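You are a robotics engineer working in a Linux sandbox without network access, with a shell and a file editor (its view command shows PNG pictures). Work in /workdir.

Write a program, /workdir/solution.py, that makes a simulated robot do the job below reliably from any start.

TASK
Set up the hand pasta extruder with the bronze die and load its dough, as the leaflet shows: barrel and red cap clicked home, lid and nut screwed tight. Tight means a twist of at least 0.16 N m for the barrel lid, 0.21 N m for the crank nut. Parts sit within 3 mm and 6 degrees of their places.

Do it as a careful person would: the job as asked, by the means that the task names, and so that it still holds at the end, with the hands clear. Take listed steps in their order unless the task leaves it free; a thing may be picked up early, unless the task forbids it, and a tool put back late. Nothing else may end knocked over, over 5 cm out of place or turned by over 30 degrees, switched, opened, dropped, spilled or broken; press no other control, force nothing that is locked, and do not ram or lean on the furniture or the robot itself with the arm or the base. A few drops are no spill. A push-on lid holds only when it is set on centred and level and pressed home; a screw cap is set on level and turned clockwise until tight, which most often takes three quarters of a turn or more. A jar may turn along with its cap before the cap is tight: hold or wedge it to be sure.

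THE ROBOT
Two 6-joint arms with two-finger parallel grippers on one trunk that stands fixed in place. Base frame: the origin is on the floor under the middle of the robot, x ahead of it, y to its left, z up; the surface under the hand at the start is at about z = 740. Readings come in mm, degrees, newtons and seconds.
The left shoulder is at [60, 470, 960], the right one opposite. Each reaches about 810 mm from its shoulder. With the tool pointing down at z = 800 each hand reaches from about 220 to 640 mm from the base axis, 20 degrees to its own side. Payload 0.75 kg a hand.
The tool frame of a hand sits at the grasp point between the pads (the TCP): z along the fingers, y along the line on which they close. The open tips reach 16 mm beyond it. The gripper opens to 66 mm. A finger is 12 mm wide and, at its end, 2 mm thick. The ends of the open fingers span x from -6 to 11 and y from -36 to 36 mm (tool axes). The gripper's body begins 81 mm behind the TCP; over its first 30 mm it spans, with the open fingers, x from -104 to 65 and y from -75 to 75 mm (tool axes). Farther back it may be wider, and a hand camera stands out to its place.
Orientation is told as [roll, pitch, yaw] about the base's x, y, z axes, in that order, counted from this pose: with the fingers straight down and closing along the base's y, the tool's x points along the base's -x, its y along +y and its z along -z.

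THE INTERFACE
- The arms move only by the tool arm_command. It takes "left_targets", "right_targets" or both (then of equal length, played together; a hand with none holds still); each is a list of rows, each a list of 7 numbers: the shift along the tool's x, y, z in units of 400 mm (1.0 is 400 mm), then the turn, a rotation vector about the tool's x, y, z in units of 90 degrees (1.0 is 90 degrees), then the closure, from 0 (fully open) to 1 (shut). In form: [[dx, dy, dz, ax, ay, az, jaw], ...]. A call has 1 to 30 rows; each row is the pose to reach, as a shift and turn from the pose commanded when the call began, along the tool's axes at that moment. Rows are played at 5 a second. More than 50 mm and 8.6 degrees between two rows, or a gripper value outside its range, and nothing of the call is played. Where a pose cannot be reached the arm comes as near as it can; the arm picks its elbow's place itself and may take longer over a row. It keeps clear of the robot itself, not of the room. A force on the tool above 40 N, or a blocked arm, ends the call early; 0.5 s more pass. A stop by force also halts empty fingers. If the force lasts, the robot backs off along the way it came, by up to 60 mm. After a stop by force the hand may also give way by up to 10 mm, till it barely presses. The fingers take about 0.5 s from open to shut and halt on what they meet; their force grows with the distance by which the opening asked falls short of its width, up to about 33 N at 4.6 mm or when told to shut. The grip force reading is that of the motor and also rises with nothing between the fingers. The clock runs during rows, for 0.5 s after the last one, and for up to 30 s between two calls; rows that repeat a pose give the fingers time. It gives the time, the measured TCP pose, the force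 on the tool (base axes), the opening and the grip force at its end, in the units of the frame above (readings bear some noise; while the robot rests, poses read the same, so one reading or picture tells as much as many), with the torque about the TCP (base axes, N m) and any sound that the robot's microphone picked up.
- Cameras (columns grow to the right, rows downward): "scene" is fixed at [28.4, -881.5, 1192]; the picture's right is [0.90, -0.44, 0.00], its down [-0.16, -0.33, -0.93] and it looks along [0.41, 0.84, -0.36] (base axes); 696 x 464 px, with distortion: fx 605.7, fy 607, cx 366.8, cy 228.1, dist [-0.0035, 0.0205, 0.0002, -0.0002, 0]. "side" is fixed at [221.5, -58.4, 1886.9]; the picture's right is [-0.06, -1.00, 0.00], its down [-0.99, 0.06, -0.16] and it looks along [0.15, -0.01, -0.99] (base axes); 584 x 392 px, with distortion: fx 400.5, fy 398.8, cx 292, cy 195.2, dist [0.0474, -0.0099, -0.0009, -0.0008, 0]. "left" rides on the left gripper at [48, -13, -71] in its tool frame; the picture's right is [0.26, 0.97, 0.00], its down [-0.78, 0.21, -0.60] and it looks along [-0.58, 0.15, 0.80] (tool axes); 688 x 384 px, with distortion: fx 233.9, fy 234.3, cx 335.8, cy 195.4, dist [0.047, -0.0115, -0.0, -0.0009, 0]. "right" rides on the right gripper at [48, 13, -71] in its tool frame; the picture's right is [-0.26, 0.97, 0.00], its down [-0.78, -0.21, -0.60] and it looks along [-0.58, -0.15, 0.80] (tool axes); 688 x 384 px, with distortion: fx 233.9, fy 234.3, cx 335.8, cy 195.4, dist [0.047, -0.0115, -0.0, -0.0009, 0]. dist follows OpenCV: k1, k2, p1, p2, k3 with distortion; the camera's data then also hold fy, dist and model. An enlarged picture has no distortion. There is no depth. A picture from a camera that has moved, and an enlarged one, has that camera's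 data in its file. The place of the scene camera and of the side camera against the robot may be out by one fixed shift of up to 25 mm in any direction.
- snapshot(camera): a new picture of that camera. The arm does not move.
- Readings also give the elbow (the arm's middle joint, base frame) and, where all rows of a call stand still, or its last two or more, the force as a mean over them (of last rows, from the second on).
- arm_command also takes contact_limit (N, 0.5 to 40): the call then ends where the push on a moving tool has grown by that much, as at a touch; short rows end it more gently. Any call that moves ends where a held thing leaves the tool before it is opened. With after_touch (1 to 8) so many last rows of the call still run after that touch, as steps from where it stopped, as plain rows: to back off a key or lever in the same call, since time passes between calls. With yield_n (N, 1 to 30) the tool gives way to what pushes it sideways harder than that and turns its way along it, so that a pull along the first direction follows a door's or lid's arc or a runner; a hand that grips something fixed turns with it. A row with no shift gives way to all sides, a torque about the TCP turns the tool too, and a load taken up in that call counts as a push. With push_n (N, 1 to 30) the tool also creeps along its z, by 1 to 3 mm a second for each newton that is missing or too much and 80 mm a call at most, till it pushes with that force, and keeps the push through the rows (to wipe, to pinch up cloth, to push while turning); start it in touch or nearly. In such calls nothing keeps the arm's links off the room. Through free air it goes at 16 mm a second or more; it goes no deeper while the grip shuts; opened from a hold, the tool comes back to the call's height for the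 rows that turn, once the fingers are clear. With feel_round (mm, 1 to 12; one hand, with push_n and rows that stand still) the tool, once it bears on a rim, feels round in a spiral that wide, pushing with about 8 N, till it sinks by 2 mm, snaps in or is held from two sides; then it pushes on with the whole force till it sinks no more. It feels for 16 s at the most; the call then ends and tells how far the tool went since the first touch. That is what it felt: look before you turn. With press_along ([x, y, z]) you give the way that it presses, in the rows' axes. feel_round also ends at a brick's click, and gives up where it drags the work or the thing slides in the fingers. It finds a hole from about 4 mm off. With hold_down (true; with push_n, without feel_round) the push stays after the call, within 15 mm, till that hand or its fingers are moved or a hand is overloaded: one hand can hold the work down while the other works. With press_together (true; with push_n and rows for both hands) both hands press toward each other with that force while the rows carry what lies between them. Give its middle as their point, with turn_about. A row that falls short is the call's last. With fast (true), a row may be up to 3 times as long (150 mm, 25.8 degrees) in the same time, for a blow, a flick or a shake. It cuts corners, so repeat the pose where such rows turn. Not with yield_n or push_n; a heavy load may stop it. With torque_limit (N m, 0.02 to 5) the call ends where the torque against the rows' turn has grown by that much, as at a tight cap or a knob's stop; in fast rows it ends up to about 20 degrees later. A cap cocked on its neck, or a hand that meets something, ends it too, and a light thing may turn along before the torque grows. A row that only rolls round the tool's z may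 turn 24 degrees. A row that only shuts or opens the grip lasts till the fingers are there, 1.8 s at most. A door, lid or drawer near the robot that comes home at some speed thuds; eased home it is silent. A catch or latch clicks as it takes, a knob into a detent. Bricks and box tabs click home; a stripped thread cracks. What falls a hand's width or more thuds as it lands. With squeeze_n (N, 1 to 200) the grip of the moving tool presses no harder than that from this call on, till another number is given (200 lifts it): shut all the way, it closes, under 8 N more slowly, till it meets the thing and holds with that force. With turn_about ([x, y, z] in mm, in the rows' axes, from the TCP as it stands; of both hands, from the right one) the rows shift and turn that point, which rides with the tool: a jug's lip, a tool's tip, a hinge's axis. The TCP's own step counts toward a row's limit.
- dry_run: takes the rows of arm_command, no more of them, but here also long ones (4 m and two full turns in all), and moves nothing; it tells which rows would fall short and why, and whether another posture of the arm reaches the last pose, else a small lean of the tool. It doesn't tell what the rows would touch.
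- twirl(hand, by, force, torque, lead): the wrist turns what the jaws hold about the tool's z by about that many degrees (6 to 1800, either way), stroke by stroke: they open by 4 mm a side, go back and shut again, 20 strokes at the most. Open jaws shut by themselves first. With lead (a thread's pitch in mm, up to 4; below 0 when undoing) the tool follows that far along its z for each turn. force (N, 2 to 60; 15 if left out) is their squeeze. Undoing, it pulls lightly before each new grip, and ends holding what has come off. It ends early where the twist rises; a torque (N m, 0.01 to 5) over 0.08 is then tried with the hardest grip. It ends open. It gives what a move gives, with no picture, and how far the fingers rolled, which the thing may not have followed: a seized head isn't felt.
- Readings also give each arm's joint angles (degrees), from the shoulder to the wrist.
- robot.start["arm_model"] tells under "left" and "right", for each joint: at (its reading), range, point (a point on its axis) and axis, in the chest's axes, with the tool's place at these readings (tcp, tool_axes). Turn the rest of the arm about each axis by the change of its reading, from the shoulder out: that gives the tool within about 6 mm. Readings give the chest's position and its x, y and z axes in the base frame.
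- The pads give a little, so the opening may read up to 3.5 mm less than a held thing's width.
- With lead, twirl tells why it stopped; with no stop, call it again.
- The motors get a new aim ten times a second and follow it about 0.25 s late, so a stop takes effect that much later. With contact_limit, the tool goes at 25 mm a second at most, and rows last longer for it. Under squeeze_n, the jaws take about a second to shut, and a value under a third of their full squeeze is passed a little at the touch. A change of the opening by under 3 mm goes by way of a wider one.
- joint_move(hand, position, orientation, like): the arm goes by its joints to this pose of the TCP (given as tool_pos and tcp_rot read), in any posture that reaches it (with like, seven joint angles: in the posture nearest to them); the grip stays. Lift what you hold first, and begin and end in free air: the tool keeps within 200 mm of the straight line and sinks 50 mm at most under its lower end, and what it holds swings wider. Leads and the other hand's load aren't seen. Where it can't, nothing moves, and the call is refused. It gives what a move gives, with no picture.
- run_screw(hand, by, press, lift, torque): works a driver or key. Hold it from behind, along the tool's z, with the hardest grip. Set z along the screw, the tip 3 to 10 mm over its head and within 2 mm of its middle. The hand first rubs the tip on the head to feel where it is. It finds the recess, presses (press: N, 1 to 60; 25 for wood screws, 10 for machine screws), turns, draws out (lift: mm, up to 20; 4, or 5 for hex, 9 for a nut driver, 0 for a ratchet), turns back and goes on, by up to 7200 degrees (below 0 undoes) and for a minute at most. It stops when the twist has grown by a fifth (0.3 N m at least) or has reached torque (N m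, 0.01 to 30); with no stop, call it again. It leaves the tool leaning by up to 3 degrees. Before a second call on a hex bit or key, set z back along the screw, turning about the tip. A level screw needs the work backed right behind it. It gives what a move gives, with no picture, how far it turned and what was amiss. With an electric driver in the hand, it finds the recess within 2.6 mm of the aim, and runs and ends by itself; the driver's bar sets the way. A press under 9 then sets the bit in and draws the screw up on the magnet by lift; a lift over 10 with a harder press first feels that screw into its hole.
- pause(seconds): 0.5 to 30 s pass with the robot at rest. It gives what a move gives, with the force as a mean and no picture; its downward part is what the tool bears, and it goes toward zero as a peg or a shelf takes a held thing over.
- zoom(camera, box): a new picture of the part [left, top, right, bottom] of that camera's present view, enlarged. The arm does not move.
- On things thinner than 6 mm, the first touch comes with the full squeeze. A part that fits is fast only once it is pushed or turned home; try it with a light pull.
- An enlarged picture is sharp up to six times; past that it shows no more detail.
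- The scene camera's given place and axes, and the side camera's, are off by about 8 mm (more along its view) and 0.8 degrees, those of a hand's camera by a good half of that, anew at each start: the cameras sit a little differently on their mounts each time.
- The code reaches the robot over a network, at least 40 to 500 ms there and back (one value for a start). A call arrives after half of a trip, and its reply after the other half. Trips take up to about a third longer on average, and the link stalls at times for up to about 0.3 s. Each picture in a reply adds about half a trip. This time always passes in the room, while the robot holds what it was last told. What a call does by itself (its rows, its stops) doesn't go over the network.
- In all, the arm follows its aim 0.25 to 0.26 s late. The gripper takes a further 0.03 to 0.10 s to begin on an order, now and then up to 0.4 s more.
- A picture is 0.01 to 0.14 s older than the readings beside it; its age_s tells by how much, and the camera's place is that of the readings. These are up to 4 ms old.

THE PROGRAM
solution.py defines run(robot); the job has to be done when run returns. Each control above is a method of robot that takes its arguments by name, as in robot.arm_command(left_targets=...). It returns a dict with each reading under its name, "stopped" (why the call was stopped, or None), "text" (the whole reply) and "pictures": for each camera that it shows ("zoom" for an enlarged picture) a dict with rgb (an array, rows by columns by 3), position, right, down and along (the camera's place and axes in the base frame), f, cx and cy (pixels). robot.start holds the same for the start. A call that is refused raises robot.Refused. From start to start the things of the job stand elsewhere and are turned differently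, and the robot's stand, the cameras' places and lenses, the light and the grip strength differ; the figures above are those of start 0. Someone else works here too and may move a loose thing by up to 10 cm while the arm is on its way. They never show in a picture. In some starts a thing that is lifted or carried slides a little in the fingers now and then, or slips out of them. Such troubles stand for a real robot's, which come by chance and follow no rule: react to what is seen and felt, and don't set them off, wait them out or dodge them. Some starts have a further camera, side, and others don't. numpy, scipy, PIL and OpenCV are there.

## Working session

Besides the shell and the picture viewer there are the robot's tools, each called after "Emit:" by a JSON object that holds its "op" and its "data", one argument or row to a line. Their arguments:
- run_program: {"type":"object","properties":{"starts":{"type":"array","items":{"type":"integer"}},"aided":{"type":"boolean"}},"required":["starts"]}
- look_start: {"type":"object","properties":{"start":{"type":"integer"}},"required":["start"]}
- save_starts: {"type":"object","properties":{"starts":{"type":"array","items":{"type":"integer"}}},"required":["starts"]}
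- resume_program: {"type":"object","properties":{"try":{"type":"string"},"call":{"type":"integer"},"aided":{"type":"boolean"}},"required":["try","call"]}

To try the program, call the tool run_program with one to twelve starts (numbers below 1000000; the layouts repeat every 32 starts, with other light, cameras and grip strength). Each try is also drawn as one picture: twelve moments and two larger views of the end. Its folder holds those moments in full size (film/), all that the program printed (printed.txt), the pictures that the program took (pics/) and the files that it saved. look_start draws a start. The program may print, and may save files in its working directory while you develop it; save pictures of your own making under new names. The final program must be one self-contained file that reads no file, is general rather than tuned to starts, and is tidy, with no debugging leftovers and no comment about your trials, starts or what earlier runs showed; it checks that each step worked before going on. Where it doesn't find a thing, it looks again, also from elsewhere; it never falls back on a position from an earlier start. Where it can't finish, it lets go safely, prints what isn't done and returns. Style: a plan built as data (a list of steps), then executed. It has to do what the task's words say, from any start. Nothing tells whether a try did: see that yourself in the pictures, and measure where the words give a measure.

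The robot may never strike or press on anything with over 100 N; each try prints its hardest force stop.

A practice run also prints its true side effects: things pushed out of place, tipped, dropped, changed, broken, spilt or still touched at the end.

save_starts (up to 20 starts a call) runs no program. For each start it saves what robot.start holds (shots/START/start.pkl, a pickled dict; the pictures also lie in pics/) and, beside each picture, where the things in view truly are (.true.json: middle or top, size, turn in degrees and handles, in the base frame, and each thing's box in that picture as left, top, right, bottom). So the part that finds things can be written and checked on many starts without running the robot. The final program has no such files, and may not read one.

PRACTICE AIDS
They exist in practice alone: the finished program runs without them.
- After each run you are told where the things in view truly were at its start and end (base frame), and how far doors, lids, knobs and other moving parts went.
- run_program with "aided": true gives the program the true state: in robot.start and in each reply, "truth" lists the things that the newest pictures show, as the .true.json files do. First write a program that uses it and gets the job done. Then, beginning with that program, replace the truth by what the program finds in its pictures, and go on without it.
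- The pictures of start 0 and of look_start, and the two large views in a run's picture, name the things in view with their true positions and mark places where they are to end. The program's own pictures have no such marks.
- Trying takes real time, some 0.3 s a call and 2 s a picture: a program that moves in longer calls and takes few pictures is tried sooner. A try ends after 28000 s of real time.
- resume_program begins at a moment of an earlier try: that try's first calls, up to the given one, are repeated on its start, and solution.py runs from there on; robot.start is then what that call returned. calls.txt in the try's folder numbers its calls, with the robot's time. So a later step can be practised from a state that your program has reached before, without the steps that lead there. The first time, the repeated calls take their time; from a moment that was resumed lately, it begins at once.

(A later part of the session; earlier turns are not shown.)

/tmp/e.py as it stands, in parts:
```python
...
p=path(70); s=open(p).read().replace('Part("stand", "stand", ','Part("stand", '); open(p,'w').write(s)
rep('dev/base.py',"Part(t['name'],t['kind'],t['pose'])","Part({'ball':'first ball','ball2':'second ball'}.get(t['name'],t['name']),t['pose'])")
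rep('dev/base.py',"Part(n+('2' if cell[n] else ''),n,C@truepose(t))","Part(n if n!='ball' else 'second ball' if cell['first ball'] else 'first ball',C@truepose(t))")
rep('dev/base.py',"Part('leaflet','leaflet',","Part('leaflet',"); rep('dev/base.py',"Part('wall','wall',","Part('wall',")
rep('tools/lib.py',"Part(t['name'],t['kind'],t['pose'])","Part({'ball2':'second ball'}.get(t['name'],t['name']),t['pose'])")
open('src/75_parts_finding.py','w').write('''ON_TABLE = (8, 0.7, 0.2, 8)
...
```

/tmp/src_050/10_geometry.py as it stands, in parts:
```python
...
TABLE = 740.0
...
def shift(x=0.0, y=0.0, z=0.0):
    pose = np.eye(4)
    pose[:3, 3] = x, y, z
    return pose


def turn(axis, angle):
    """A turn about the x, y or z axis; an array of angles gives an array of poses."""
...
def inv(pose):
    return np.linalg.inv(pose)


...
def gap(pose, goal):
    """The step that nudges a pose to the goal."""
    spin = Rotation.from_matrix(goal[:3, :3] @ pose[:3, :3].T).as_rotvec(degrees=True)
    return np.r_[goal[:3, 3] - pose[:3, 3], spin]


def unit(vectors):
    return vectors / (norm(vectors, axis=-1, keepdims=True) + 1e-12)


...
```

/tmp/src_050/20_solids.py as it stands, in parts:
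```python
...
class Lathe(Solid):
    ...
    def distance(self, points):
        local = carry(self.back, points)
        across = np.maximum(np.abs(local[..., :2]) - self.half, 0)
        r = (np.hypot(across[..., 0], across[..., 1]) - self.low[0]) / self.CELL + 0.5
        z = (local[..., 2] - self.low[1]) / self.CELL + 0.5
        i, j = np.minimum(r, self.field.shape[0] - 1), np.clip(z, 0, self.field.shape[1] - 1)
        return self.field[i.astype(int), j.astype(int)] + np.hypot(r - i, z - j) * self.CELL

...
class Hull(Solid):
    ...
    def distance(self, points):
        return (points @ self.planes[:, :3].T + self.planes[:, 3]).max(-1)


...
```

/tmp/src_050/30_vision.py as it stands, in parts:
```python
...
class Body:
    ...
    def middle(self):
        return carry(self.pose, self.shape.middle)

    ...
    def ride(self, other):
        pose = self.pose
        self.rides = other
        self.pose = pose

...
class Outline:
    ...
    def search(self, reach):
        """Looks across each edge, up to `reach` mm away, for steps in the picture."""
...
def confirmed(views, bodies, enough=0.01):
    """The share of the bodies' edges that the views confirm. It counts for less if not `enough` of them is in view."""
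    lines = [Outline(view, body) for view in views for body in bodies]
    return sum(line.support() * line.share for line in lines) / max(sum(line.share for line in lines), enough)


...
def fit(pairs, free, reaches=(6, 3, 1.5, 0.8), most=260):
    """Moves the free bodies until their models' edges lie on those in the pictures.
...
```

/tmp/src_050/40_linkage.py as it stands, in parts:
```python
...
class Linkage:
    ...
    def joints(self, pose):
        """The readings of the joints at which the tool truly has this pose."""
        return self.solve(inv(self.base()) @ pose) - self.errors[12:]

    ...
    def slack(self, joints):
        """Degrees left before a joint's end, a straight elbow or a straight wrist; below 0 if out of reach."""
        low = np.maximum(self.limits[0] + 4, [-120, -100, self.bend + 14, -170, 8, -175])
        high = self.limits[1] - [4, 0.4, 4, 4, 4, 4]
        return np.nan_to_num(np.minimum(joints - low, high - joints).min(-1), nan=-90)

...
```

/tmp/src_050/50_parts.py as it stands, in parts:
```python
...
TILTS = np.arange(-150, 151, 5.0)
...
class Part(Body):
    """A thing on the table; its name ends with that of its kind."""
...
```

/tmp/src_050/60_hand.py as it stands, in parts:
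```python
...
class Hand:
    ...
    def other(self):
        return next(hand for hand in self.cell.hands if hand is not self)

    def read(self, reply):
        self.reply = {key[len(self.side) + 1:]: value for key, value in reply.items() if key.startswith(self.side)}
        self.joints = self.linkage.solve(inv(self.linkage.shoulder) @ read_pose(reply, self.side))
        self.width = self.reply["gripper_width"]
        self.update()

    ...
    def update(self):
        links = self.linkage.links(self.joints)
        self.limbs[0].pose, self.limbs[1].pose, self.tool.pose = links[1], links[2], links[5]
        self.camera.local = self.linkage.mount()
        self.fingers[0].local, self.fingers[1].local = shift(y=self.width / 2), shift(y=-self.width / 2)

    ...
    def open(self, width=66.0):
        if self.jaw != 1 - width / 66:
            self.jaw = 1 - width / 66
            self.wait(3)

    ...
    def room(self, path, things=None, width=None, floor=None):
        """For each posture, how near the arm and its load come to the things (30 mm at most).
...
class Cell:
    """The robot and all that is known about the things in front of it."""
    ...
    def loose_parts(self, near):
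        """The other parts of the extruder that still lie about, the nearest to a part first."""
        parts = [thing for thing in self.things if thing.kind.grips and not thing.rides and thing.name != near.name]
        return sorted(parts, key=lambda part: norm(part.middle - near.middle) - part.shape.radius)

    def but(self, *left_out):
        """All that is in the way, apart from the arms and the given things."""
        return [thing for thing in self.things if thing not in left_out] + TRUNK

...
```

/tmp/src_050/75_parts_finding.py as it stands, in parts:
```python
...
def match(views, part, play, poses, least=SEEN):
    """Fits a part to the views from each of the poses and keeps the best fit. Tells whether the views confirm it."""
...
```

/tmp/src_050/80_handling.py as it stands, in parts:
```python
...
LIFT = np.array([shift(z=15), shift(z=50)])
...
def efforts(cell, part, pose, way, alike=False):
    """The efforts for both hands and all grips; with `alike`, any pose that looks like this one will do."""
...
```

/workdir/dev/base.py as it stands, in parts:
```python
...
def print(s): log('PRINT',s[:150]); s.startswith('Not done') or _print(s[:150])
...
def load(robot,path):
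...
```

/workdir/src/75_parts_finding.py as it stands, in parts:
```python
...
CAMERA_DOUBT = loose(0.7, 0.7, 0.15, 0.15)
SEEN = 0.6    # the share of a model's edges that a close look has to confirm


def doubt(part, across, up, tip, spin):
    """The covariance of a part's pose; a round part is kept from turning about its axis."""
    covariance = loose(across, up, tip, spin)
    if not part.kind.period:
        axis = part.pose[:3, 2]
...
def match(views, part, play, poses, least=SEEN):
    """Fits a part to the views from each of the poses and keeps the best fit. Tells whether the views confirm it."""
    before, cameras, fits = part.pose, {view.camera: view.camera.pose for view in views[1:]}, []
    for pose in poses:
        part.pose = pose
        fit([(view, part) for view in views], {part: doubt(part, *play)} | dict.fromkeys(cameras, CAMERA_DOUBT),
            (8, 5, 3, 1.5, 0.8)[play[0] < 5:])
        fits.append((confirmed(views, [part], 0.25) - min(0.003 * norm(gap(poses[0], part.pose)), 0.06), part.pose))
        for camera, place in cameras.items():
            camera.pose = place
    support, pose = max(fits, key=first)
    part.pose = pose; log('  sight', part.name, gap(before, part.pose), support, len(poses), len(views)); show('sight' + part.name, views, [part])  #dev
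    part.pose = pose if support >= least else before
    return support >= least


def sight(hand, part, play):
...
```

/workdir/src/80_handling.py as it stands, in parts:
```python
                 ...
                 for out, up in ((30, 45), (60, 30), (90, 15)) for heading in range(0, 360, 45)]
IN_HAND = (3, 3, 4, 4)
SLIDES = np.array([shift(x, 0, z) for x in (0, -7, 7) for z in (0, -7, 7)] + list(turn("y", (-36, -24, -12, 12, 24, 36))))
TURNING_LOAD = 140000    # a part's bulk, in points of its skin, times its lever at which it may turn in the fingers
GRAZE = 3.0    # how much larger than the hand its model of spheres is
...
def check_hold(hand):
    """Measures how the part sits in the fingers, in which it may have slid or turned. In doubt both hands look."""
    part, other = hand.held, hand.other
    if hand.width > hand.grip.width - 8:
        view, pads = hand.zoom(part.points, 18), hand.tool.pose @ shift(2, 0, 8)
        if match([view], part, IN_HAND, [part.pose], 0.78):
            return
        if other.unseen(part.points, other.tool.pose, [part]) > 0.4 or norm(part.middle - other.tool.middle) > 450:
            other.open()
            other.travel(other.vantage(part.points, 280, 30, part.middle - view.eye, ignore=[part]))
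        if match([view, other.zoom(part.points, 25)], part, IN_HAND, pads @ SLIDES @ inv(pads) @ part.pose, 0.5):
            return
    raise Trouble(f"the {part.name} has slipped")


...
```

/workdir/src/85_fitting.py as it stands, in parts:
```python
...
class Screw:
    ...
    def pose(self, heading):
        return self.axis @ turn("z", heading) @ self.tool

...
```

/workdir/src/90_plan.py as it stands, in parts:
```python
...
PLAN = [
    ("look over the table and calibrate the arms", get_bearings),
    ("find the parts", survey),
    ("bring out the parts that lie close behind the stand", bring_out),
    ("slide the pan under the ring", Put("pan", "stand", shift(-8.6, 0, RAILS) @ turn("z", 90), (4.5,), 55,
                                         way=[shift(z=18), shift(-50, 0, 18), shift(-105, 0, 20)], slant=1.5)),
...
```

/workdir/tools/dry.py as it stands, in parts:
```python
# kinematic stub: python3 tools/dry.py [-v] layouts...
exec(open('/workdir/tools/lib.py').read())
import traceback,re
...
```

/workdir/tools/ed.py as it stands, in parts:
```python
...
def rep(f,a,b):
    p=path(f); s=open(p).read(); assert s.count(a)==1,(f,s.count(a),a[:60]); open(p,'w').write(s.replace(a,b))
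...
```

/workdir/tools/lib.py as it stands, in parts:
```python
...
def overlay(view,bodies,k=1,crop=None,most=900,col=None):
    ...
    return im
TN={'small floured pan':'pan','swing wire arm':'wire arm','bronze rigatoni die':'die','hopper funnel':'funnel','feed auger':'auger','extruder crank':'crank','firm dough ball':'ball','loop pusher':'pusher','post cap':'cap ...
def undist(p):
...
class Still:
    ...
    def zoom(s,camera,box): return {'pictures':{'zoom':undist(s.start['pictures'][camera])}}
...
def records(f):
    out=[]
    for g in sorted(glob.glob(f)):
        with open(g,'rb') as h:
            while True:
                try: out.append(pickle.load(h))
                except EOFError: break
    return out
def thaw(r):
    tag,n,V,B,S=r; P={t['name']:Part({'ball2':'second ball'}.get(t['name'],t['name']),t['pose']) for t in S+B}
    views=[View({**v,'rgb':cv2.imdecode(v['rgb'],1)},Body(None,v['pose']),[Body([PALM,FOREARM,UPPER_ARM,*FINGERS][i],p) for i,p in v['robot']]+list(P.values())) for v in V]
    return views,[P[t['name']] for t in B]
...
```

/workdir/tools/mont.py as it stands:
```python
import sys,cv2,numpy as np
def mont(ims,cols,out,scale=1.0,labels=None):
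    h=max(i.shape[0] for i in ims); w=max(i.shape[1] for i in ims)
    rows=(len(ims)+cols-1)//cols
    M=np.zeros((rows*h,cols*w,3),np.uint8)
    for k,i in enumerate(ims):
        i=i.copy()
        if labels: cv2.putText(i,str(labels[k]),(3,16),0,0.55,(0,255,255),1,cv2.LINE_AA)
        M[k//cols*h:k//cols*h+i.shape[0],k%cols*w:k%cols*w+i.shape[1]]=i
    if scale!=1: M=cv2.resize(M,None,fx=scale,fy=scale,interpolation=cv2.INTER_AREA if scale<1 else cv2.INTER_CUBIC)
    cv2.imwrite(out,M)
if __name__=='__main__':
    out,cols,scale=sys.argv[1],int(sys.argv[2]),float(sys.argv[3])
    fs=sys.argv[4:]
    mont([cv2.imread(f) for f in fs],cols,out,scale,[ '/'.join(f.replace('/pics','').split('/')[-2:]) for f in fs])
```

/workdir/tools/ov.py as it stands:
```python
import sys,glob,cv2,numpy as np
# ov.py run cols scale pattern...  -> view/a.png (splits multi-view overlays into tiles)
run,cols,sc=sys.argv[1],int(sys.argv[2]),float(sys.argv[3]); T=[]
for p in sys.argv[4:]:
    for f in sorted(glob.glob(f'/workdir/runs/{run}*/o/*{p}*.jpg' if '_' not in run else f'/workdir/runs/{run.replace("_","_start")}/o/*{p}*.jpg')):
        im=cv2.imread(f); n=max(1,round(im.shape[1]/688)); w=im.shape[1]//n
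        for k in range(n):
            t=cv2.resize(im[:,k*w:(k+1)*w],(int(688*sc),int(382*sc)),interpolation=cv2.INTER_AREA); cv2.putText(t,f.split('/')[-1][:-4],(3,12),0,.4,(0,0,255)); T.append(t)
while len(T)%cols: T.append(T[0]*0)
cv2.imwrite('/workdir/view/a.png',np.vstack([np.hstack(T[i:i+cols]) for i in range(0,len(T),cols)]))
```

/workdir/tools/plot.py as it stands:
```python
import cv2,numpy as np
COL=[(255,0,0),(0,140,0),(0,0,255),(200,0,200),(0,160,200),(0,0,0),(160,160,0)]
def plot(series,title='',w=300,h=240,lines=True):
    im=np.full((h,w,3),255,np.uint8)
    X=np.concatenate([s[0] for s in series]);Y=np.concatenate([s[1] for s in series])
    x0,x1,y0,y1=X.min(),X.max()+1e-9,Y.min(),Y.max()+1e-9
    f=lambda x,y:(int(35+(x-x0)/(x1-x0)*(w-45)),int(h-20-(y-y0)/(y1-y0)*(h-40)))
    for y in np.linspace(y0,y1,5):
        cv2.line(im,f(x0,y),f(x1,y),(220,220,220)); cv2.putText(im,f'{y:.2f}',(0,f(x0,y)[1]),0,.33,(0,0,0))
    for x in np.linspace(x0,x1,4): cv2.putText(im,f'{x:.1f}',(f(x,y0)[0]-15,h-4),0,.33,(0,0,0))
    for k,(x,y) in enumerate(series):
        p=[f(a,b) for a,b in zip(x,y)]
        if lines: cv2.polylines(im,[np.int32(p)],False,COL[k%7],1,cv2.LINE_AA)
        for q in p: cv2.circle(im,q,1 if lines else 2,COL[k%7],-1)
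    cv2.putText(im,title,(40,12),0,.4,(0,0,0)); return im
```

View /workdir/view/a.png

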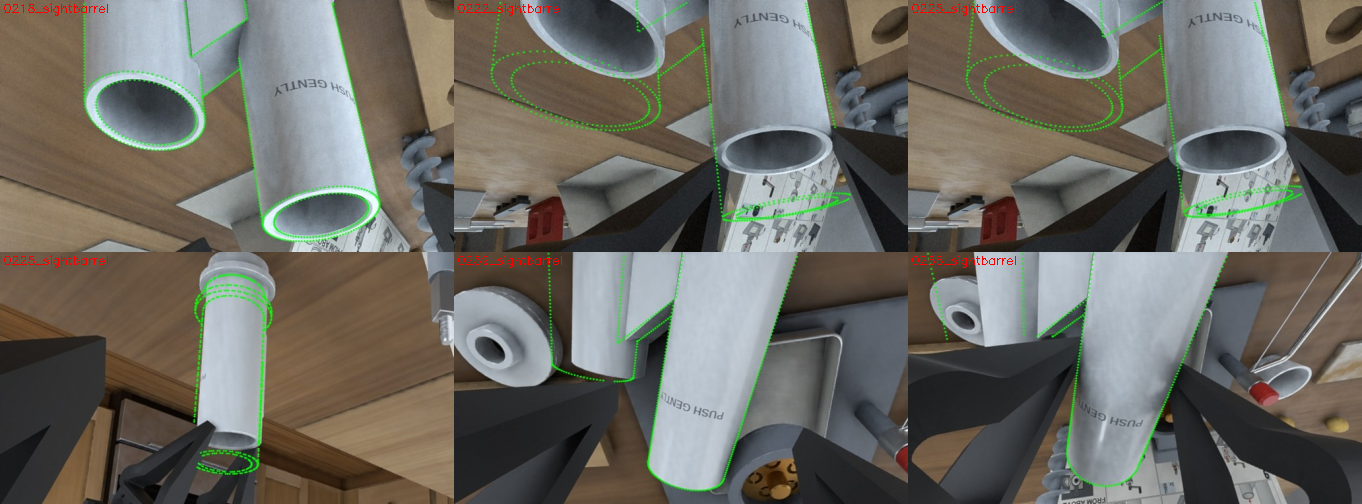

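```bash
cd /workdir && cat > /tmp/v1.py <<'E'
exec(open('/workdir/tools/lib.py').read())
R=[r for r in records('/workdir/runs/050_start14/views.pkl') if r[1] in (232,240,253,257,268)]
T=[]
for r in R:
    views,parts=thaw(r)
    for v in views:
        bl=[b for b in v.screens if b.name in('block','lid','auger')]
        im=overlay(v,parts+bl); cv2.putText(im,str(r[1]),(5,25),0,.8,(0,0,255),2); T.append(cv2.resize(im,(460,256)))
while len(T)%3: T.append(T[0]*0)
cv2.imwrite('/workdir/view/a.png',np.vstack([np.hstack(T[i:i+3]) for i in range(0,len(T),3)]))
for f in sorted(glob.glob('/workdir/runs/050_start14/ck/*.pkl'),key=lambda f:int(f.split('/')[-1][:-4]))[5:12]:
    t=pickle.load(open(f,'rb'))['truth']; print(f[-8:],*[(k[-6:],t[k]['centre'],t[k]['yaw']) for k in('drying block','extruder barrel','feed auger')])
E
rm -f view/a.png; OMP_NUM_THREADS=1 python3 /tmp/v1.py
```

```text
/216.pkl (' block', [531.0, -225.0, 750.0], -90.0) ('barrel', [645.0, -335.0, 815.0], -43.0) (' auger', [585.0, -106.0, 834.0], 126.0)
/289.pkl (' block', [442.0, -168.0, 750.0], -96.0) ('barrel', [471.0, 24.0, 893.0], -90.0) (' auger', [585.0, -106.0, 834.0], 126.0)
/311.pkl (' block', [442.0, -168.0, 750.0], -96.0) ('barrel', [471.0, 24.0, 892.0], -90.0) (' auger', [585.0, -106.0, 834.0], 126.0)
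/340.pkl (' block', [442.0, -168.0, 750.0], -96.0) ('barrel', [471.0, 24.0, 892.0], -90.0) (' auger', [472.0, 51.0, 925.0], 137.0)
/367.pkl (' block', [445.0, -170.0, 750.0], -97.0) ('barrel', [471.0, 24.0, 892.0], -90.0) (' auger', [472.0, 51.0, 925.0], 137.0)
/440.pkl (' block', [445.0, -170.0, 750.0], -97.0) ('barrel', [471.0, 24.0, 892.0], -92.0) (' auger', [472.0, 50.0, 925.0], 137.0)
/473.pkl (' block', [445.0, -170.0, 750.0], -97.0) ('barrel', [471.0, 23.0, 892.0], -91.0) (' auger', [471.0, 51.0, 925.0], 141.0)
```

View /workdir/view/a.png

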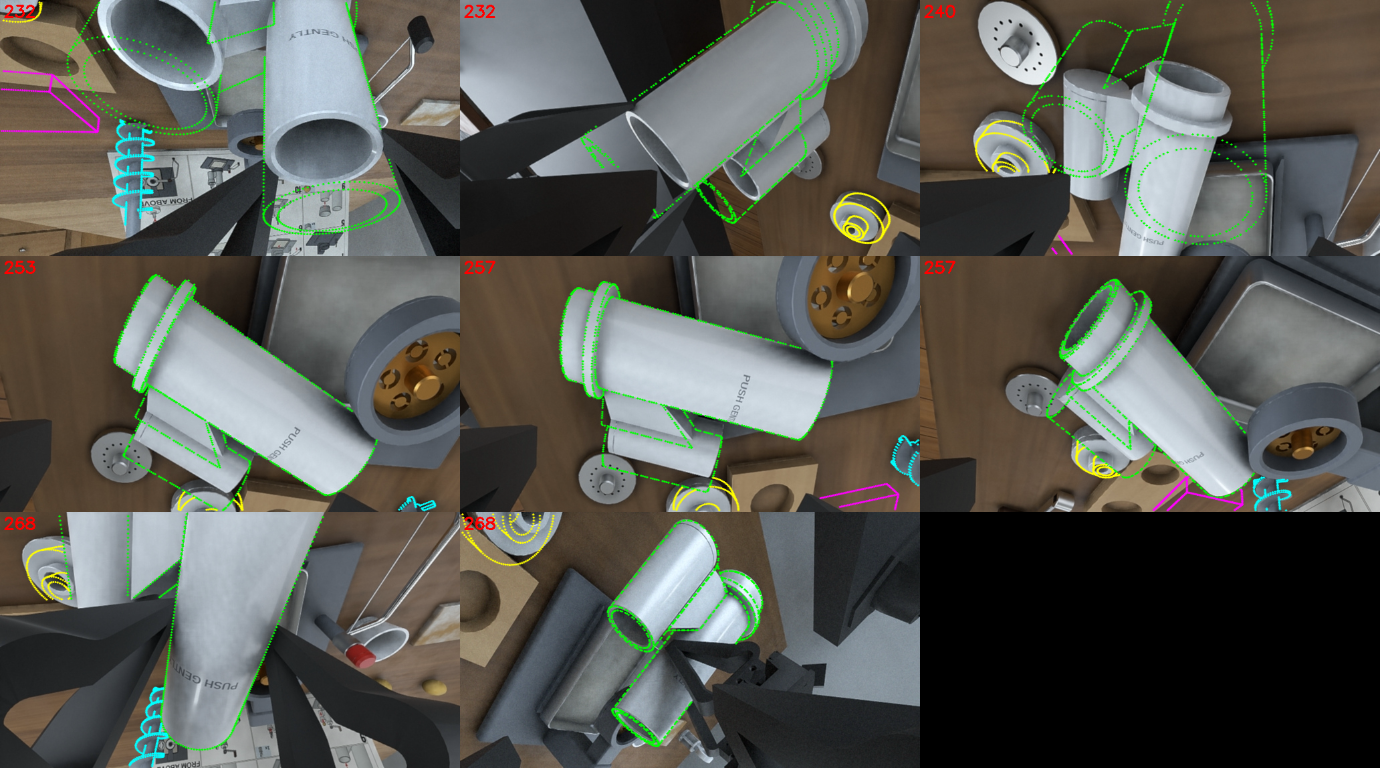

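```bash
cd /workdir && cat tools/ed.py && cat > /tmp/e1.py <<'E'
exec(open('tools/ed.py').read())
rep(75,'''    """Fits a part to the views from each of the poses and keeps the best fit. Tells whether the views confirm it."""''','''    """Fits a part to the views from each of the poses and keeps the best fit, if that is confirmed at `least`.

    Returns how well it is confirmed, or else 0.
    """''')
rep(75,'''    return support >= least

''','''    return support * (support >= least)


def hunt(views, part, pads=None, least=0.0):
    """Like `match`, for a part that may be far from its known pose: it is shifted and turned while the fit improves.

    `pads` is the frame of the fingers' pads, if it is held.
    """
    before, support = part.pose, 0
    for _ in range(4):
        frame = part.pose if pads is None else pads
        poses = [*frame @ (TIPS if pads is None else SLIDES) @ inv(frame) @ part.pose,
                 *part.pose @ SHIFTS, *part.pose @ SPINS[:4 * bool(part.kind.period)]]
        last, support = support, match(views, part, IN_HAND, poses, 0)
        if support > 0.85 or support < last + 0.03:
            break
    part.pose = part.pose if support >= least else before
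    return support * (support >= least)

''')
rep(75,'''SEEN = 0.6    # the share of a model's edges that a close look has to confirm
''','''SEEN = 0.6    # the share of a model's edges that a close look has to confirm
IN_HAND = (3, 3, 4, 4)
SLIDES = np.array([shift(x, 0, z) for x in (0, -8, 8) for z in (0, -8, 8)] + list(turn("y", (-40, -26, -13, 13, 26, 40))))
TIPS = np.array([turn("x", x) @ turn("y", y) for x in (0, -7, 7) for y in (0, -7, 7)])
SHIFTS = np.array([shift(z=z) for z in (-27, -18, -9, 9)])
SPINS = turn("z", (-26, -13, 13, 26))
''')
rep(80,'''IN_HAND = (3, 3, 4, 4)
SLIDES = np.array([shift(x, 0, z) for x in (0, -7, 7) for z in (0, -7, 7)] + list(turn("y", (-36, -24, -12, 12, 24, 36))))
''','')
rep(80,'''        if match([view, other.zoom(part.points, 25)], part, IN_HAND, pads @ SLIDES @ inv(pads) @ part.pose, 0.5):''','''        if hunt([view, other.zoom(part.points, 35)], part, pads, 0.5):''')
E
python3 /tmp/e1.py; cat > /tmp/t5.py <<'E'
exec(open('/workdir/tools/lib.py').read())
np.set_printoptions(precision=1)
def log(*a): pass
def tool(v):
    F=[b.pose for b in v.screens[:2]]; T=F[0].copy(); T[:3,3]=(F[0][:3,3]+F[1][:3,3])/2; return T
for a in sys.argv[1:]:
    run,ns=a.split(':'); ns=[int(n) for n in ns.split(',')]
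    for r in records(f"/workdir/runs/{run.replace('_','_start')}/views.pkl"):
        if r[1] in ns:
            views,parts=thaw(r); p=parts[0]; p0=p.pose; t=time.process_time()
            if len(views)==3: views[2].camera=views[1].camera
            T=tool(views[0]); held=p.distance(T[None,:3,3])[0]<30
            s0=confirmed(views,[p],.25); s=hunt(views,p,T@shift(2,0,8) if held else None)
            print(run,r[1],r[0],len(views),'held' if held else '',f'{s0:.2f} -> {s:.2f}',gap(p0,p.pose),f'{time.process_time()-t:.0f}s',flush=True)
E
export OMP_NUM_THREADS=1; (python3 /tmp/t5.py 050_13:299,305,309,326 050_14:222,225,232,257,268 > /tmp/o1 2>&1 &  python3 /tmp/t5.py 050_16:301,343,365 050_12:1064,1070 049_11:1110,1115 > /tmp/o2 2>&1; wait); cat /tmp/o1 /tmp/o2
```

```text
import re,glob
def path(f): return glob.glob(f'/workdir/src/{f}_*.py')[0] if isinstance(f,int) else '/workdir/'+f
def rep(f,a,b):
    p=path(f); s=open(p).read(); assert s.count(a)==1,(f,s.count(a),a[:60]); open(p,'w').write(s.replace(a,b))
def redef(f,name,new):
    """replace a def/class (any indentation) by new text"""
    p=path(f); L=open(p).read().split('\n'); I=[i for i,l in enumerate(L) if re.match(rf'\s*(def|class) {name}\b',l)]; assert len(I)==1,(name,I)
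    i=I[0]; ind=len(L[i])-len(L[i].lstrip()); j=i+1
    while j<len(L) and (not L[j].strip() or len(L[j])-len(L[j].lstrip())>ind): j+=1
    if new.strip():
        while not L[j-1].strip(): j-=1
    open(p,'w').write('\n'.join(L[:i]+(new.strip('\n').split('\n') if new.strip() else [])+L[j:]))
050_13 299 sightbarrel 2 held 0.49 -> 0.82 [  0.8   0.5   0.1   0.1  -0.3 -11.8] 7s
050_13 305 sightbarrel 2 held 0.52 -> 0.82 [ -0.1  -0.9   0.1  -0.6  -0.1 -13.6] 7s
050_13 309 mbarrel 3 held 0.76 -> 0.84 [ -0.1  -0.6   0.1  -0.3  -0.1 -14. ] 11s
050_13 326 mbarrel 3  0.71 -> 0.82 [ -0.1   0.2   0.4   0.2   0.1 -15.3] 7s
050_14 222 sightbarrel 1 held 0.39 -> 0.85 [ -3.4  10.  -24.4   3.3   1.8  -1. ] 2s
050_14 225 sightbarrel 2 held 0.24 -> 0.80 [ -7.    5.5 -21.3   3.6   3.2   0.3] 5s
050_14 232 sightbarrel 2 held 0.31 -> 0.82 [  8.3   5.  -24.2   1.3  -1.7  -0.9] 6s
050_14 257 sightbarrel 2  0.55 -> 0.84 [ 0.   0.   0.2 12.7 -5.4  3. ] 4s
050_14 268 sightbarrel 2 held 0.47 -> 0.84 [ 0.1  0.7 -1.5  1.5 -1.5  0.1] 4s
050_16 301 sightbarrel 2 held 0.42 -> 0.86 [  0.7  -0.4  -0.5  -3.1   2.4 -17.5] 4s
050_16 343 sightbarrel 2 held 0.73 -> 0.77 [ 0.1  0.   0.   0.  -0.  -0. ] 5s
050_16 365 sightbarrel 2 held 0.59 -> 0.82 [-0.1  0.  -0.1 -1.8 -0.8  2.9] 5s
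050_12 1064 mpusher 3  0.65 -> 0.86 [  5.   -0.    6.2  -0.5 -10.7   0.6] 3s
050_12 1070 mpusher 2  0.50 -> 0.80 [-4.2  4.6  3.6 -0.6 -0.1 -1. ] 6s
049_11 1110 mpusher 3  0.52 -> 0.59 [-0.6 -0.4 -0.6 -2.3  0.3  7. ] 8s
049_11 1115 mpusher 2  0.44 -> 0.60 [-5.9 -3.1  6.5 -4.9  6.3  7.2] 5s
```

```bash
cd /workdir && cat > /tmp/s1.py <<'E'
import glob,re,collections,numpy as np
D=collections.defaultdict(list);E=collections.defaultdict(list)
for f in glob.glob('runs/050_*/log.txt'):
    for l in open(f):
        m=re.search(r'measure (.*?) \[.*sup ([\d. ]+)',l)
        if m: D[m[1]].append(max(map(float,m[2].split())))
        m=re.search(r'sight (.*?) \[.*\] ([\d.]+) 1 1',l)
        if m: E[m[1]].append(float(m[2]))
for X in D,E:
  for k,v in X.items(): print(f'{k:12}',len(v),np.percentile(v,[2,10,25,50,90]).round(2))
  print()
E
python3 /tmp/s1.py; tools/f 050_16 "click the barrel" "set the funnel" | head -50
```

```text
pan          39 [0.51 0.78 0.83 0.88 0.92]
wire arm     40 [0.76 0.81 0.83 0.85 0.91]
die          40 [0.88 0.89 0.91 0.93 0.96]
cap          39 [0.9  0.91 0.91 0.93 0.96]
barrel       136 [0.75 0.78 0.8  0.83 0.87]
funnel       72 [0.8  0.82 0.84 0.87 0.9 ]
auger        32 [0.74 0.79 0.82 0.86 0.91]
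lid          156 [0.76 0.78 0.8  0.82 0.9 ]
crank        46 [0.72 0.85 0.86 0.88 0.91]
nut          356 [0.89 0.91 0.93 0.94 0.96]
first ball   14 [0.83 0.85 0.91 0.92 0.97]
second ball  14 [0.85 0.85 0.86 0.92 0.97]
pusher       67 [0.33 0.63 0.72 0.75 0.81]

pan          48 [0.29 0.4  0.76 0.82 0.91]
die          50 [0.39 0.91 0.92 0.93 0.95]
first ball   34 [0.9  0.92 0.94 0.96 0.97]
second ball  37 [0.9  0.92 0.94 0.96 0.97]
cap          46 [0.09 0.88 0.91 0.94 0.96]
board        10 [0.73 0.74 0.74 0.78 0.84]
block        10 [0.84 0.88 0.92 0.97 0.98]
steel die    10 [0.85 0.87 0.88 0.9  0.91]
wire arm     40 [0.77 0.8  0.84 0.87 0.9 ]
funnel       52 [0.82 0.84 0.88 0.92 0.95]
nut          35 [0.48 0.82 0.86 0.89 0.95]
pusher       78 [0.23 0.3  0.48 0.76 0.88]
barrel       76 [0.24 0.35 0.69 0.85 0.92]
lid          37 [0.79 0.85 0.88 0.91 0.95]
crank        42 [0.21 0.59 0.83 0.87 0.91]
auger        57 [0.29 0.43 0.68 0.81 0.88]

278 STEP click the barrel into the ring
278 fetch barrel inf 4.99 [ 401.9 -420. ] 0.00 -90.00 
280 sight barrel [ 0.4 -0.8 0.3 -0.2 -0.1 -0.2] 0.88 1 1
280 take barrel right tilt 30.00 moved [ 0. -0.4 0.3 -0.2 -0.1 -0.2]
284 sight barrel [ 0.1 -0.5 0.4 -0.1 0.1 0.2] 0.78 1 1
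287 sight barrel [-0.7 -0. 0.3 0.2 0.6 0.2] 0.81 15 2
289 sight barrel [-0.1 -0.8 0.1 -0.6 -0. -0.1] 0.85 1 1
291 set down [ 1.4 -0.8 0.4 -0. -0.2 0.1]
295 pivot -90.00 [2.1 0.2 5.3] 49.00 1.70
298 sight barrel [ 1.7 0.9 0.4 -0.3 -0.8 1.5] 0.38 1 1
301 sight barrel [-14.1 24.3 3.1 9.9 5. 1.7] 0.54 15 2
304 TROUBLE the right arm does not reach @ offer>go>travel>way_to right w48.6 TRUE[421, -419, 863] yaw -16 tilt 9 z [779, 947]
307 sight barrel [ 1.3 -1. 0.1 -1.7 -0.5 -0.3] 0.81 1 1
309 set down [-1.2 -1.3 -0.5 -0.2 0.2 -0.2]
311 fetch barrel 3.36 
314 sight barrel [ 0.2 -2.3 0.3 0.4 0.1 8.5] 0.58 1 1
328 sight barrel [ 0.7 -0.8 -0.2 -0.2 -0.2 0.1] 0.88 1 1
332 sight barrel [-0.7 0.3 -0. 0. 0.2 -0.1] 0.90 2 2
332 fetch barrel 3.40 
334 sight barrel [-0.1 0.5 -0.4 0.4 -0. 0.1] 0.88 1 1
334 take barrel right tilt 55.00 moved [-0.1 -0.5 -0.4 0.4 -0. 0.1]
338 sight barrel [ 0. -0.2 -0.2 0. -0. -0.2] 0.91 1 1
342 sight barrel [ 2.6 4.2 -1.4 1.6 -1.6 -1.6] 0.38 1 1
343 sight barrel [ 67. 37.8 23.1 19.8 -30.4 -7.3] 0.72 15 2
344 TROUBLE the right arm does not reach @ insert>bring>glide>trace right w48.5 TRUE[596, 40, 929] yaw -92 tilt 36 z [834, 1025]
348 sight barrel [-0. -0.1 -0.2 -0. 0. -0.1] 0.93 1 1
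350 set down [-1.1 -0.1 -0.3 0.1 0.3 -0.3]
352 fetch barrel 5.08 
355 sight barrel [-0.7 -0.6 0.8 0.1 0.1 -0.1] 0.84 1 1
355 take barrel right tilt 60.00 moved [-0.5 -0.9 0.7 0.1 0.1 -0.1]
359 sight barrel [-0.8 -0.6 -0.6 -0.5 0.4 0.1] 0.92 1 1
364 sight barrel [ 1.9 -2.6 -1.5 -1. -1.7 3.2] 0.32 1 1
365 sight barrel [ 69.3 29.8 20. 12.2 -33.1 6.2] 0.63 15 2
366 TROUBLE the right arm does not reach @ insert>bring>glide>trace right w48.5 TRUE[603, 37, 930] yaw -78 tilt 35 z [844, 1016]
369 sight barrel [-0.3 -0.7 0.3 -0. 0. 3.5] 0.80 1 1
371 set down [ 0.9 0.1 -0.4 0. -0. -0.2]
373 fetch barrel 5.56 
375 sight barrel [ 0.4 -0.9 -0.8 -0.2 0.1 -0. ] 0.87 1 1
375 take barrel right tilt 55.00 moved [ 0.5 -0.5 -0.8 -0.2 0.1 -0. ]
379 sight barrel [ 0.1 0.1 0.1 0.1 -0. -0.1] 0.90 1 1
383 sight barrel [ 4. 5.6 -0.2 2.7 -1.8 -1.8] 0.86 1 1
388 peck 14 8.04 [ 2.3 2. 0. 0.5 -0.3 -0.1] offset [0. 0.]
395 down [ 0.2 -0. 5.2 -0.7 0.5 -0.4]
396 press 12 [-1. 0.5 6.8 0.3 -0.3 0.4]
397 TEXT arm_command  | heard: snap
397 press 16 [-1.5 0.2 2.2 -0.1 0.1 0.2]
402 VERIFY barrel [-0.2 0.1 0. 0.4 -0.8 0.6] 0.48 0.84 barrel[570, 23, 892] y-89 t1
```

```bash
cd /workdir && cat > /tmp/ld.py <<'E'
exec(open('/workdir/tools/lib.py').read())
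def loadck(run,n):
    st=pickle.load(open(f"/workdir/runs/{run.replace('_','_start')}/ck/{n}.pkl",'rb'))
    cell=Cell(type('R',(),{'start':st['start']})()); vars(cell).update(st['cell'])
    for t in st['things']: p=Part(t['name'],t['pose']); vars(p).update(t['extra']); cell.things.append(p)
    for h,(a,l,held) in zip(cell.hands,st['hands']): vars(h).update(a); vars(h.linkage).update(l); h.update()
    for t in st['things']:
        if t['rides'] and cell[t['rides']]: cell[t['name']].ride(cell[t['rides']])
    cell.truth=st['truth']
    return cell
np.set_printoptions(precision=1)
E
cat > /tmp/t6.py <<'E'
exec(open('/tmp/ld.py').read())
cell=loadck('050_16',278)
print(cell['auger'].pose[:3,3],cell['stand'].pose[:3,3])
for m in records('/workdir/runs/050_start16/moves.pkl'):
    if m[8]=='barrel' and m[11]=='go':
        h=cell.hands[m[0]=='right']; P=h.linkage.tool(np.linspace(m[1],m[2][-1],11)); g=P[:,2,:3]
        d=m[2][-1]-m[2][0]; print(m[11:],m[3],'straight' if abs(unit(d)@unit(m[2][-1]-m[1]))>.999 else 'detour',np.degrees(np.arccos(np.clip(g@g[0],-1,1))).round(),m[1].round(),m[2][-1].round(),unit(d))
E
OMP_NUM_THREADS=1 python3 /tmp/t6.py; awk '$1>=337 && $1<=341 || $1>=359 && $1<=363' runs/050_start16/trace.txt | cut -c1-140
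```

```text
[ 700.2 -100.   738.9] [565.8  54.5 740. ]
('go', 'lower') 14 straight [0. 2. 3. 4. 4. 4. 4. 3. 2. 0. 1.] [ 15.  54.  36. -19.  67.  35.] [ 26.   4. 118. -36.  65. 109.] [ 0.1 -0.4  0.7 -0.1 -0.   0.6]
('go', 'lower') 4 straight [ 0.  1.  2.  3.  4.  6.  7.  8.  9. 10. 11.] [-16.  26. 101.  42.  97.  37.] [-14.  20. 104.  37.  89.  41.] [ 0.2 -0.5  0.2 -0.4 -0.7  0.3]
('go', 'offer') 48 detour [ 0. 20. 38. 53. 63. 67. 64. 54. 39. 21.  1.] [-17.  21. 108.  44.  88.  41.] [  51.   50.   41.  -28.   39. -148.] [ 0.3  0.1 -0.2 -0.3 -0.3 -0.8]
('go', 'lower') 46 detour [ 0. 20. 37. 52. 63. 68. 68. 63. 54. 44. 35.] [  51.   50.   41.  -28.   39. -148.] [ -2.   8. 109.  17.  73.  60.] [-0.3 -0.2  0.3  0.2  0.   0.9]
('go', 'offer') 33 detour [ 0. 18. 33. 45. 53. 55. 52. 43. 31. 17.  1.] [ -20.   20.  113.   51.   87. -139.] [ 53.  51.  42. -46.  40.  51.] [ 0.4  0.2 -0.3 -0.3 -0.2  0.8]
('go', 'lower') 24 detour [ 0. 12. 23. 33. 41. 47. 49. 49. 46. 41. 34.] [ 53.  51.  42. -45.  40.  51.] [  -7.    3.  116.   27.   66. -109.] [-0.3 -0.2  0.4  0.3  0.1 -0.8]
('go', 'offer') 25 detour [ 0.  9. 17. 23. 27. 28. 27. 23. 18. 10.  1.] [-10.  31.  90.  30. 106.  32.] [ 42.  50.  41.  24.  39. 147.] [ 0.3  0.2 -0.2 -0.1 -0.5  0.7]
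337 arm_command ['r12'] l 65.9 0.0N [0.7, -0.6, 0.5] r 49.4 25.0N [-0.1, -0.1, -2.7] send<follow<trace<glide<bring<take
339 arm_command ['r30'] l 65.9 0.0N [-0.5, 0.5, 0.3] r 48.5 23.2N [-6.7, -3.2, -2.8] send<follow<travel<go<offer<__call__
340 arm_command ['r21'] l 65.9 0.1N [-0.5, -0.8, 0.2] r 48.5 22.7N [-4.6, -5.9, -3.4] send<follow<travel<go<offer<__call__
341 arm_command ['l19'] l 65.9 0.0N [-1.9, 1.3, -1.9] r 48.5 23.0N [-3.4, -4.7, -2.3] send<follow<travel<look_on<offer<__call__
360 arm_command ['l19'] l 65.9 0.0N [1.4, -0.8, 0.5] r 49.6 24.8N [0.9, -0.9, -3.1] send<follow<travel<park<go<offer
361 arm_command ['r30'] l 65.9 0.0N [1.2, -0.9, -0.4] r 48.5 23.0N [-5.5, -7.7, -1.9] send<follow<travel<go<offer<__call__
362 arm_command ['r6'] l 65.9 0.0N [0.0, -0.3, 0.5] r 48.5 22.9N [1.1, 3.2, -2.6] send<follow<travel<go<offer<__call__
363 arm_command ['l20'] l 65.9 0.1N [-0.7, -0.3, -0.1] r 48.5 22.9N [0.9, 3.4, -2.3] send<follow<travel<look_on<offer<__call__
```

```bash
cd /workdir && sed -n '/^def aligning/,/^def /p;/^def unit/,/^def /p;/^def pointing/,/^def /p' src/10_geometry.py; sed -n '/    def joints/,/    def jacobian/p' src/40_linkage.py | head -40; tools/f 050_18 "click the barrel" "set the funnel" | head -4;  tools/f 050_19 "put the pusher" "check the" | head -30
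```

```text
def unit(vectors):
    return vectors / (norm(vectors, axis=-1, keepdims=True) + 1e-12)


def wrap(angle, period=360.0):
def aligning(a, b):
    """The least turn that takes direction a to direction b."""
    axis = np.cross(a, b)
    return nudged(np.eye(4), np.r_[0, 0, 0, unit(axis) * np.degrees(np.arctan2(norm(axis), np.dot(a, b)))])


def stretches(flags):
    def joints(self, pose):
        """The readings of the joints at which the tool truly has this pose."""
        return self.solve(inv(self.base()) @ pose) - self.errors[12:]

    def links(self, joints):
        return [self.base() @ frame for frame in self.frames(joints + self.errors[12:])]

    def jacobian(self, joints, point):
218 STEP click the barrel into the ring
218 fetch barrel inf 
219 TROUBLE there is no way to grip the barrel @ offer>fetch
219 fetch barrel inf 
870 STEP put the pusher on the dough
870 fetch pusher inf 4.71 [308.7 40. ] 0.00 None 
873 sight pusher [ 0.1 -0.3 0.4 0.1 -0.3 1. ] 0.80 1 1
873 take pusher left tilt 20.00 moved [-0.4 -0.5 0.3 0.1 -0.3 1. ]
878 sight pusher [ 1.8 -0.5 -0.6 0. -0.4 -0.2] 0.72 1 1
881 sight pusher [ 2.1 -0.9 -1.2 -0.1 -0.3 -0.7] 0.72 15 2
887 sight pusher [-0.3 0.3 0.7 0.8 0.6 -0.4] 0.44 1 1
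903 sight pusher [ 3.5 1.9 -3.6 0.5 -1.3 0.8] 0.54 1 1
907 sight pusher [-3.7 -1.9 4.1 -1.1 0.5 -1. ] 0.50 2 2
909 sight pusher [ 0.5 0.4 0.4 -7. -0.3 -0.9] 0.58 1 1
913 sight pusher [-0.8 0.2 0.3 -3.5 -1.8 1.7] 0.51 2 2
915 sight pusher [ 2.7 -0.4 -3.1 -9.8 -3. -0.8] 0.58 1 1
919 sight pusher [-1.7 -0.7 1.7 -5.8 -1.4 -1. ] 0.59 2 2
921 sight pusher [ 0.2 1.3 -1.5 -4.7 -1.5 1.9] 0.63 1 1
925 sight pusher [ 0.3 -1.7 -0.1 -12.8 -3.9 -2.5] 0.63 2 2
925 fetch pusher inf inf 
926 TROUBLE there is no way to grip the pusher @ offer>fetch
926 fetch pusher inf inf 
927 TROUBLE there is no way to grip the pusher @ offer>fetch
927 fetch pusher inf inf 
928 TROUBLE there is no way to grip the pusher @ offer>fetch
928 fetch pusher inf inf 
929 TROUBLE there is no way to grip the pusher @ offer>fetch
929 fetch pusher inf inf 
930 TROUBLE there is no way to grip the pusher @ offer>fetch
930 fetch pusher inf inf 
931 TROUBLE there is no way to grip the pusher @ offer>fetch
932 PRINT Could not put the pusher on the dough: there is no way to grip the pusher.
932 PRINT Not done: put the pusher on the dough; check the whole extruder; take the hands away.
932 END ['307464', '208984']
```

```bash
cd /workdir && awk '$1>=881 && $1<=888' runs/050_start19/log.txt | cut -c1-200; rm -f view/a.png; python3 tools/ov.py 050_19 3 0.66 0873_ 0881_ 0887_ 0925_
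```

```text
 881 1950.0 232.4   sight pusher [ 2.1 -0.9 -1.2 -0.1 -0.3 -0.7] 0.72 15 2
 883 1959.9 233.3 TEXT arm_command left joints allow a turn about the tool's z of: [250.0, -90.0] | stopped in row 3 (left hand): the held thing left the tool; the commanded pose is now the measured o
 885 1960.7 233.4 TROUBLE stopped in row 3 (left hand): the held thing left the tool; the commanded pose is now the measured one @ __call__>offer>fetch>set_down>lower>go>travel>follow>send left w0.0 T
 887 1963.0 233.4   sight pusher [-0.3  0.3  0.7  0.8  0.6 -0.4] 0.44 1 1
```

View /workdir/view/a.png

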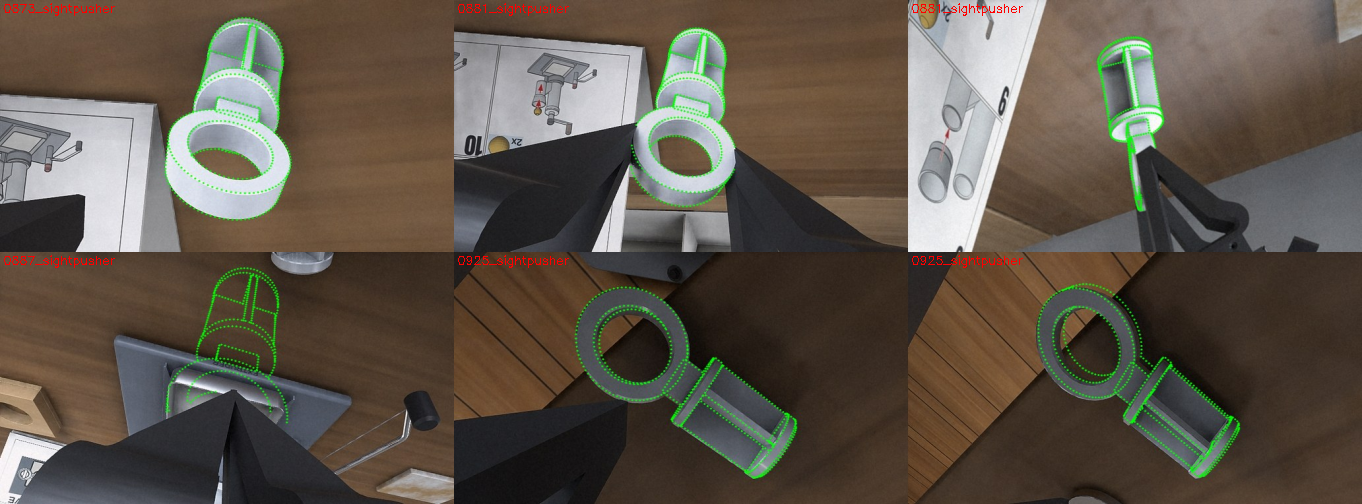

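```bash
cd /workdir && grep -n "TOP_" src/55_search.py | head -3; cat > /tmp/t7.py <<'E'
exec(open('/tmp/ld.py').read())
def tab(t): return ' '.join(f'{h.side[0]}{i%len(part.kind.grips)}:{c.min():.1f}/{np.isfinite(c).sum()}' for i,((h,g),c) in enumerate(t.items()))
cell=loadck('050_19',870); part=cell['pusher']; print(cell['stand'].pose[:3,3],part.pose[:3,3])
step=PLAN[19][1]; step.base=cell['barrel']; leaving=efforts(cell,part,step.goal,step.way,True); print('leave',tab(leaving))
print('take0',tab(efforts(cell,part,part.pose,LIFT)))
part.pose=[r for r in records('/workdir/runs/050_start19/views.pkl') if r[1]==925][0][3][0]['pose']; print(part.pose)
t=efforts(cell,part,part.pose,LIFT); print('take',tab(t))
for (h,g),c in t.items(): print(h.side,[TILTS[np.isfinite(c[:,k])] for k in range(2)], 'L',[TILTS[np.isfinite(leaving[h,g][:,k])] for k in range(2)])
cell=loadck('050_18',218); part=cell['barrel']; print(cell['stand'].pose[:3,3],part.pose)
t=efforts(cell,part,part.pose,LIFT); print('take',tab(t))
h=cell.hands[1]
for g in part.kind.grips:
    q=h.linkage.joints(part.pose@g.poses); s=h.linkage.slack(q); ok=s>0
    r=h.room(q[ok],cell.but(part),g.opening,TABLE); print(ok.sum(),np.sort(r)[-5:])
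    q=q[ok][np.argsort(r)[-1:]]
    print([(t.name,round(h.room(q,[t],g.opening)[0])) for t in cell.but() if h.room(q,[t],g.opening)[0]<30])
print([(t.name,t.middle.round()) for t in cell.loose_parts(part)[:3]])
E
OMP_NUM_THREADS=1 python3 /tmp/t7.py
```

```text
29:            free *= (np.abs(carry(inv(stand.pose), ends)[:, :2] - TOP_MIDDLE) < TOP_HALF).all(1).reshape(free.shape)
[472.2  50.  740. ] [671.3 243.8 740.3]
leave l0:1.6/54 l1:inf/0 r0:1.2/60 r1:1.1/78
take0 l0:inf/0 l1:0.5/11 r0:inf/0 r1:inf/0
[[ -0.1  -0.2  -1.  298.5]
 [  0.3   0.9  -0.3  64.4]
 [  0.9  -0.4   0.  754.9]
 [  0.    0.    0.    1. ]]
take l0:inf/0 l1:inf/0 r0:inf/0 r1:inf/0
left [array([], dtype=float64), array([], dtype=float64)] L [array([-105., -100.,  -95.,  -90.,  -85.,  -80.,  -75.,  -70.,  -65.,  -60.,  -55.,  -50.,  -45.,   45.,   50.,   55.,   60.,   65.,   70.,   75.,   80.,   85.,   90.,   95.,  100.,  105.,  130.]), array([-105., -100.,  -95.,  -90.,  -85.,  -80.,  -75.,  -70.,  -65.,  -60.,  -55.,  -50.,  -45.,   45.,   50.,   55.,   60.,   65.,   70.,   75.,   80.,   85.,   90.,   95.,  100.,  105.,  130.])]
left [array([], dtype=float64), array([], dtype=float64)] L [array([], dtype=float64), array([], dtype=float64)]
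right [array([], dtype=float64), array([], dtype=float64)] L [array([-105., -100.,  -95.,  -90.,  -85.,  -80.,  -75.,  -70.,  -65.,  -60.,  -55.,  -50.,  -45.,  -40.,   40.,   45.,   50.,   55.,   60.,   65.,   70.,   75.,   80.,   85.,   90.,   95.,  100.,  105.,  125.,  130.]), array([-105., -100.,  -95.,  -90.,  -85.,  -80.,  -75.,  -70.,  -65.,  -60.,  -55.,  -50.,  -45.,  -40.,   40.,   45.,   50.,   55.,   60.,   65.,   70.,   75.,   80.,   85.,   90.,   95.,  100.,  105.,  125.,  130.])]
right [array([], dtype=float64), array([], dtype=float64)] L [array([-120., -115., -110., -105., -100.,  -95.,  -90.,  -85.,  -80.,  -75.,  -70.,  -65.,  -60.,  -55.,  -50.,  -45.,  -40.,  -35.,  -30.,   30.,   35.,   40.,   45.,   50.,   55.,   60.,   65.,   70.,   75.,   80.,
         85.,   90.,   95.,  100.,  105.,  110.,  115.,  120.,  125.]), array([-120., -115., -110., -105., -100.,  -95.,  -90.,  -85.,  -80.,  -75.,  -70.,  -65.,  -60.,  -55.,  -50.,  -45.,  -40.,  -35.,  -30.,   30.,   35.,   40.,   45.,   50.,   55.,   60.,   65.,   70.,   75.,   80.,
         85.,   90.,   95.,  100.,  105.,  110.,  115.,  120.,  125.])]
[518.5 -48.6 740. ] [[  -0.5    0.     0.9  648.2]
 [  -0.9    0.1   -0.5 -432.4]
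 [  -0.1   -1.    -0.   773.3]
 [   0.     0.     0.     1. ]]
take l0:inf/0 l1:inf/0 r0:inf/0 r1:18.8/1
137 [10.2 10.9 10.9 11.  11.7]
[('block', 23), ('barrel', -17), ('auger', 12)]
247 [17.1 17.1 17.1 17.3 17.8]
[('block', 29), ('barrel', -10), ('auger', 20)]
[('auger', array([ 467., -491.,  836.])), ('lid', array([ 711., -264.,  756.])), ('crank', array([ 429., -293.,  751.]))]
```

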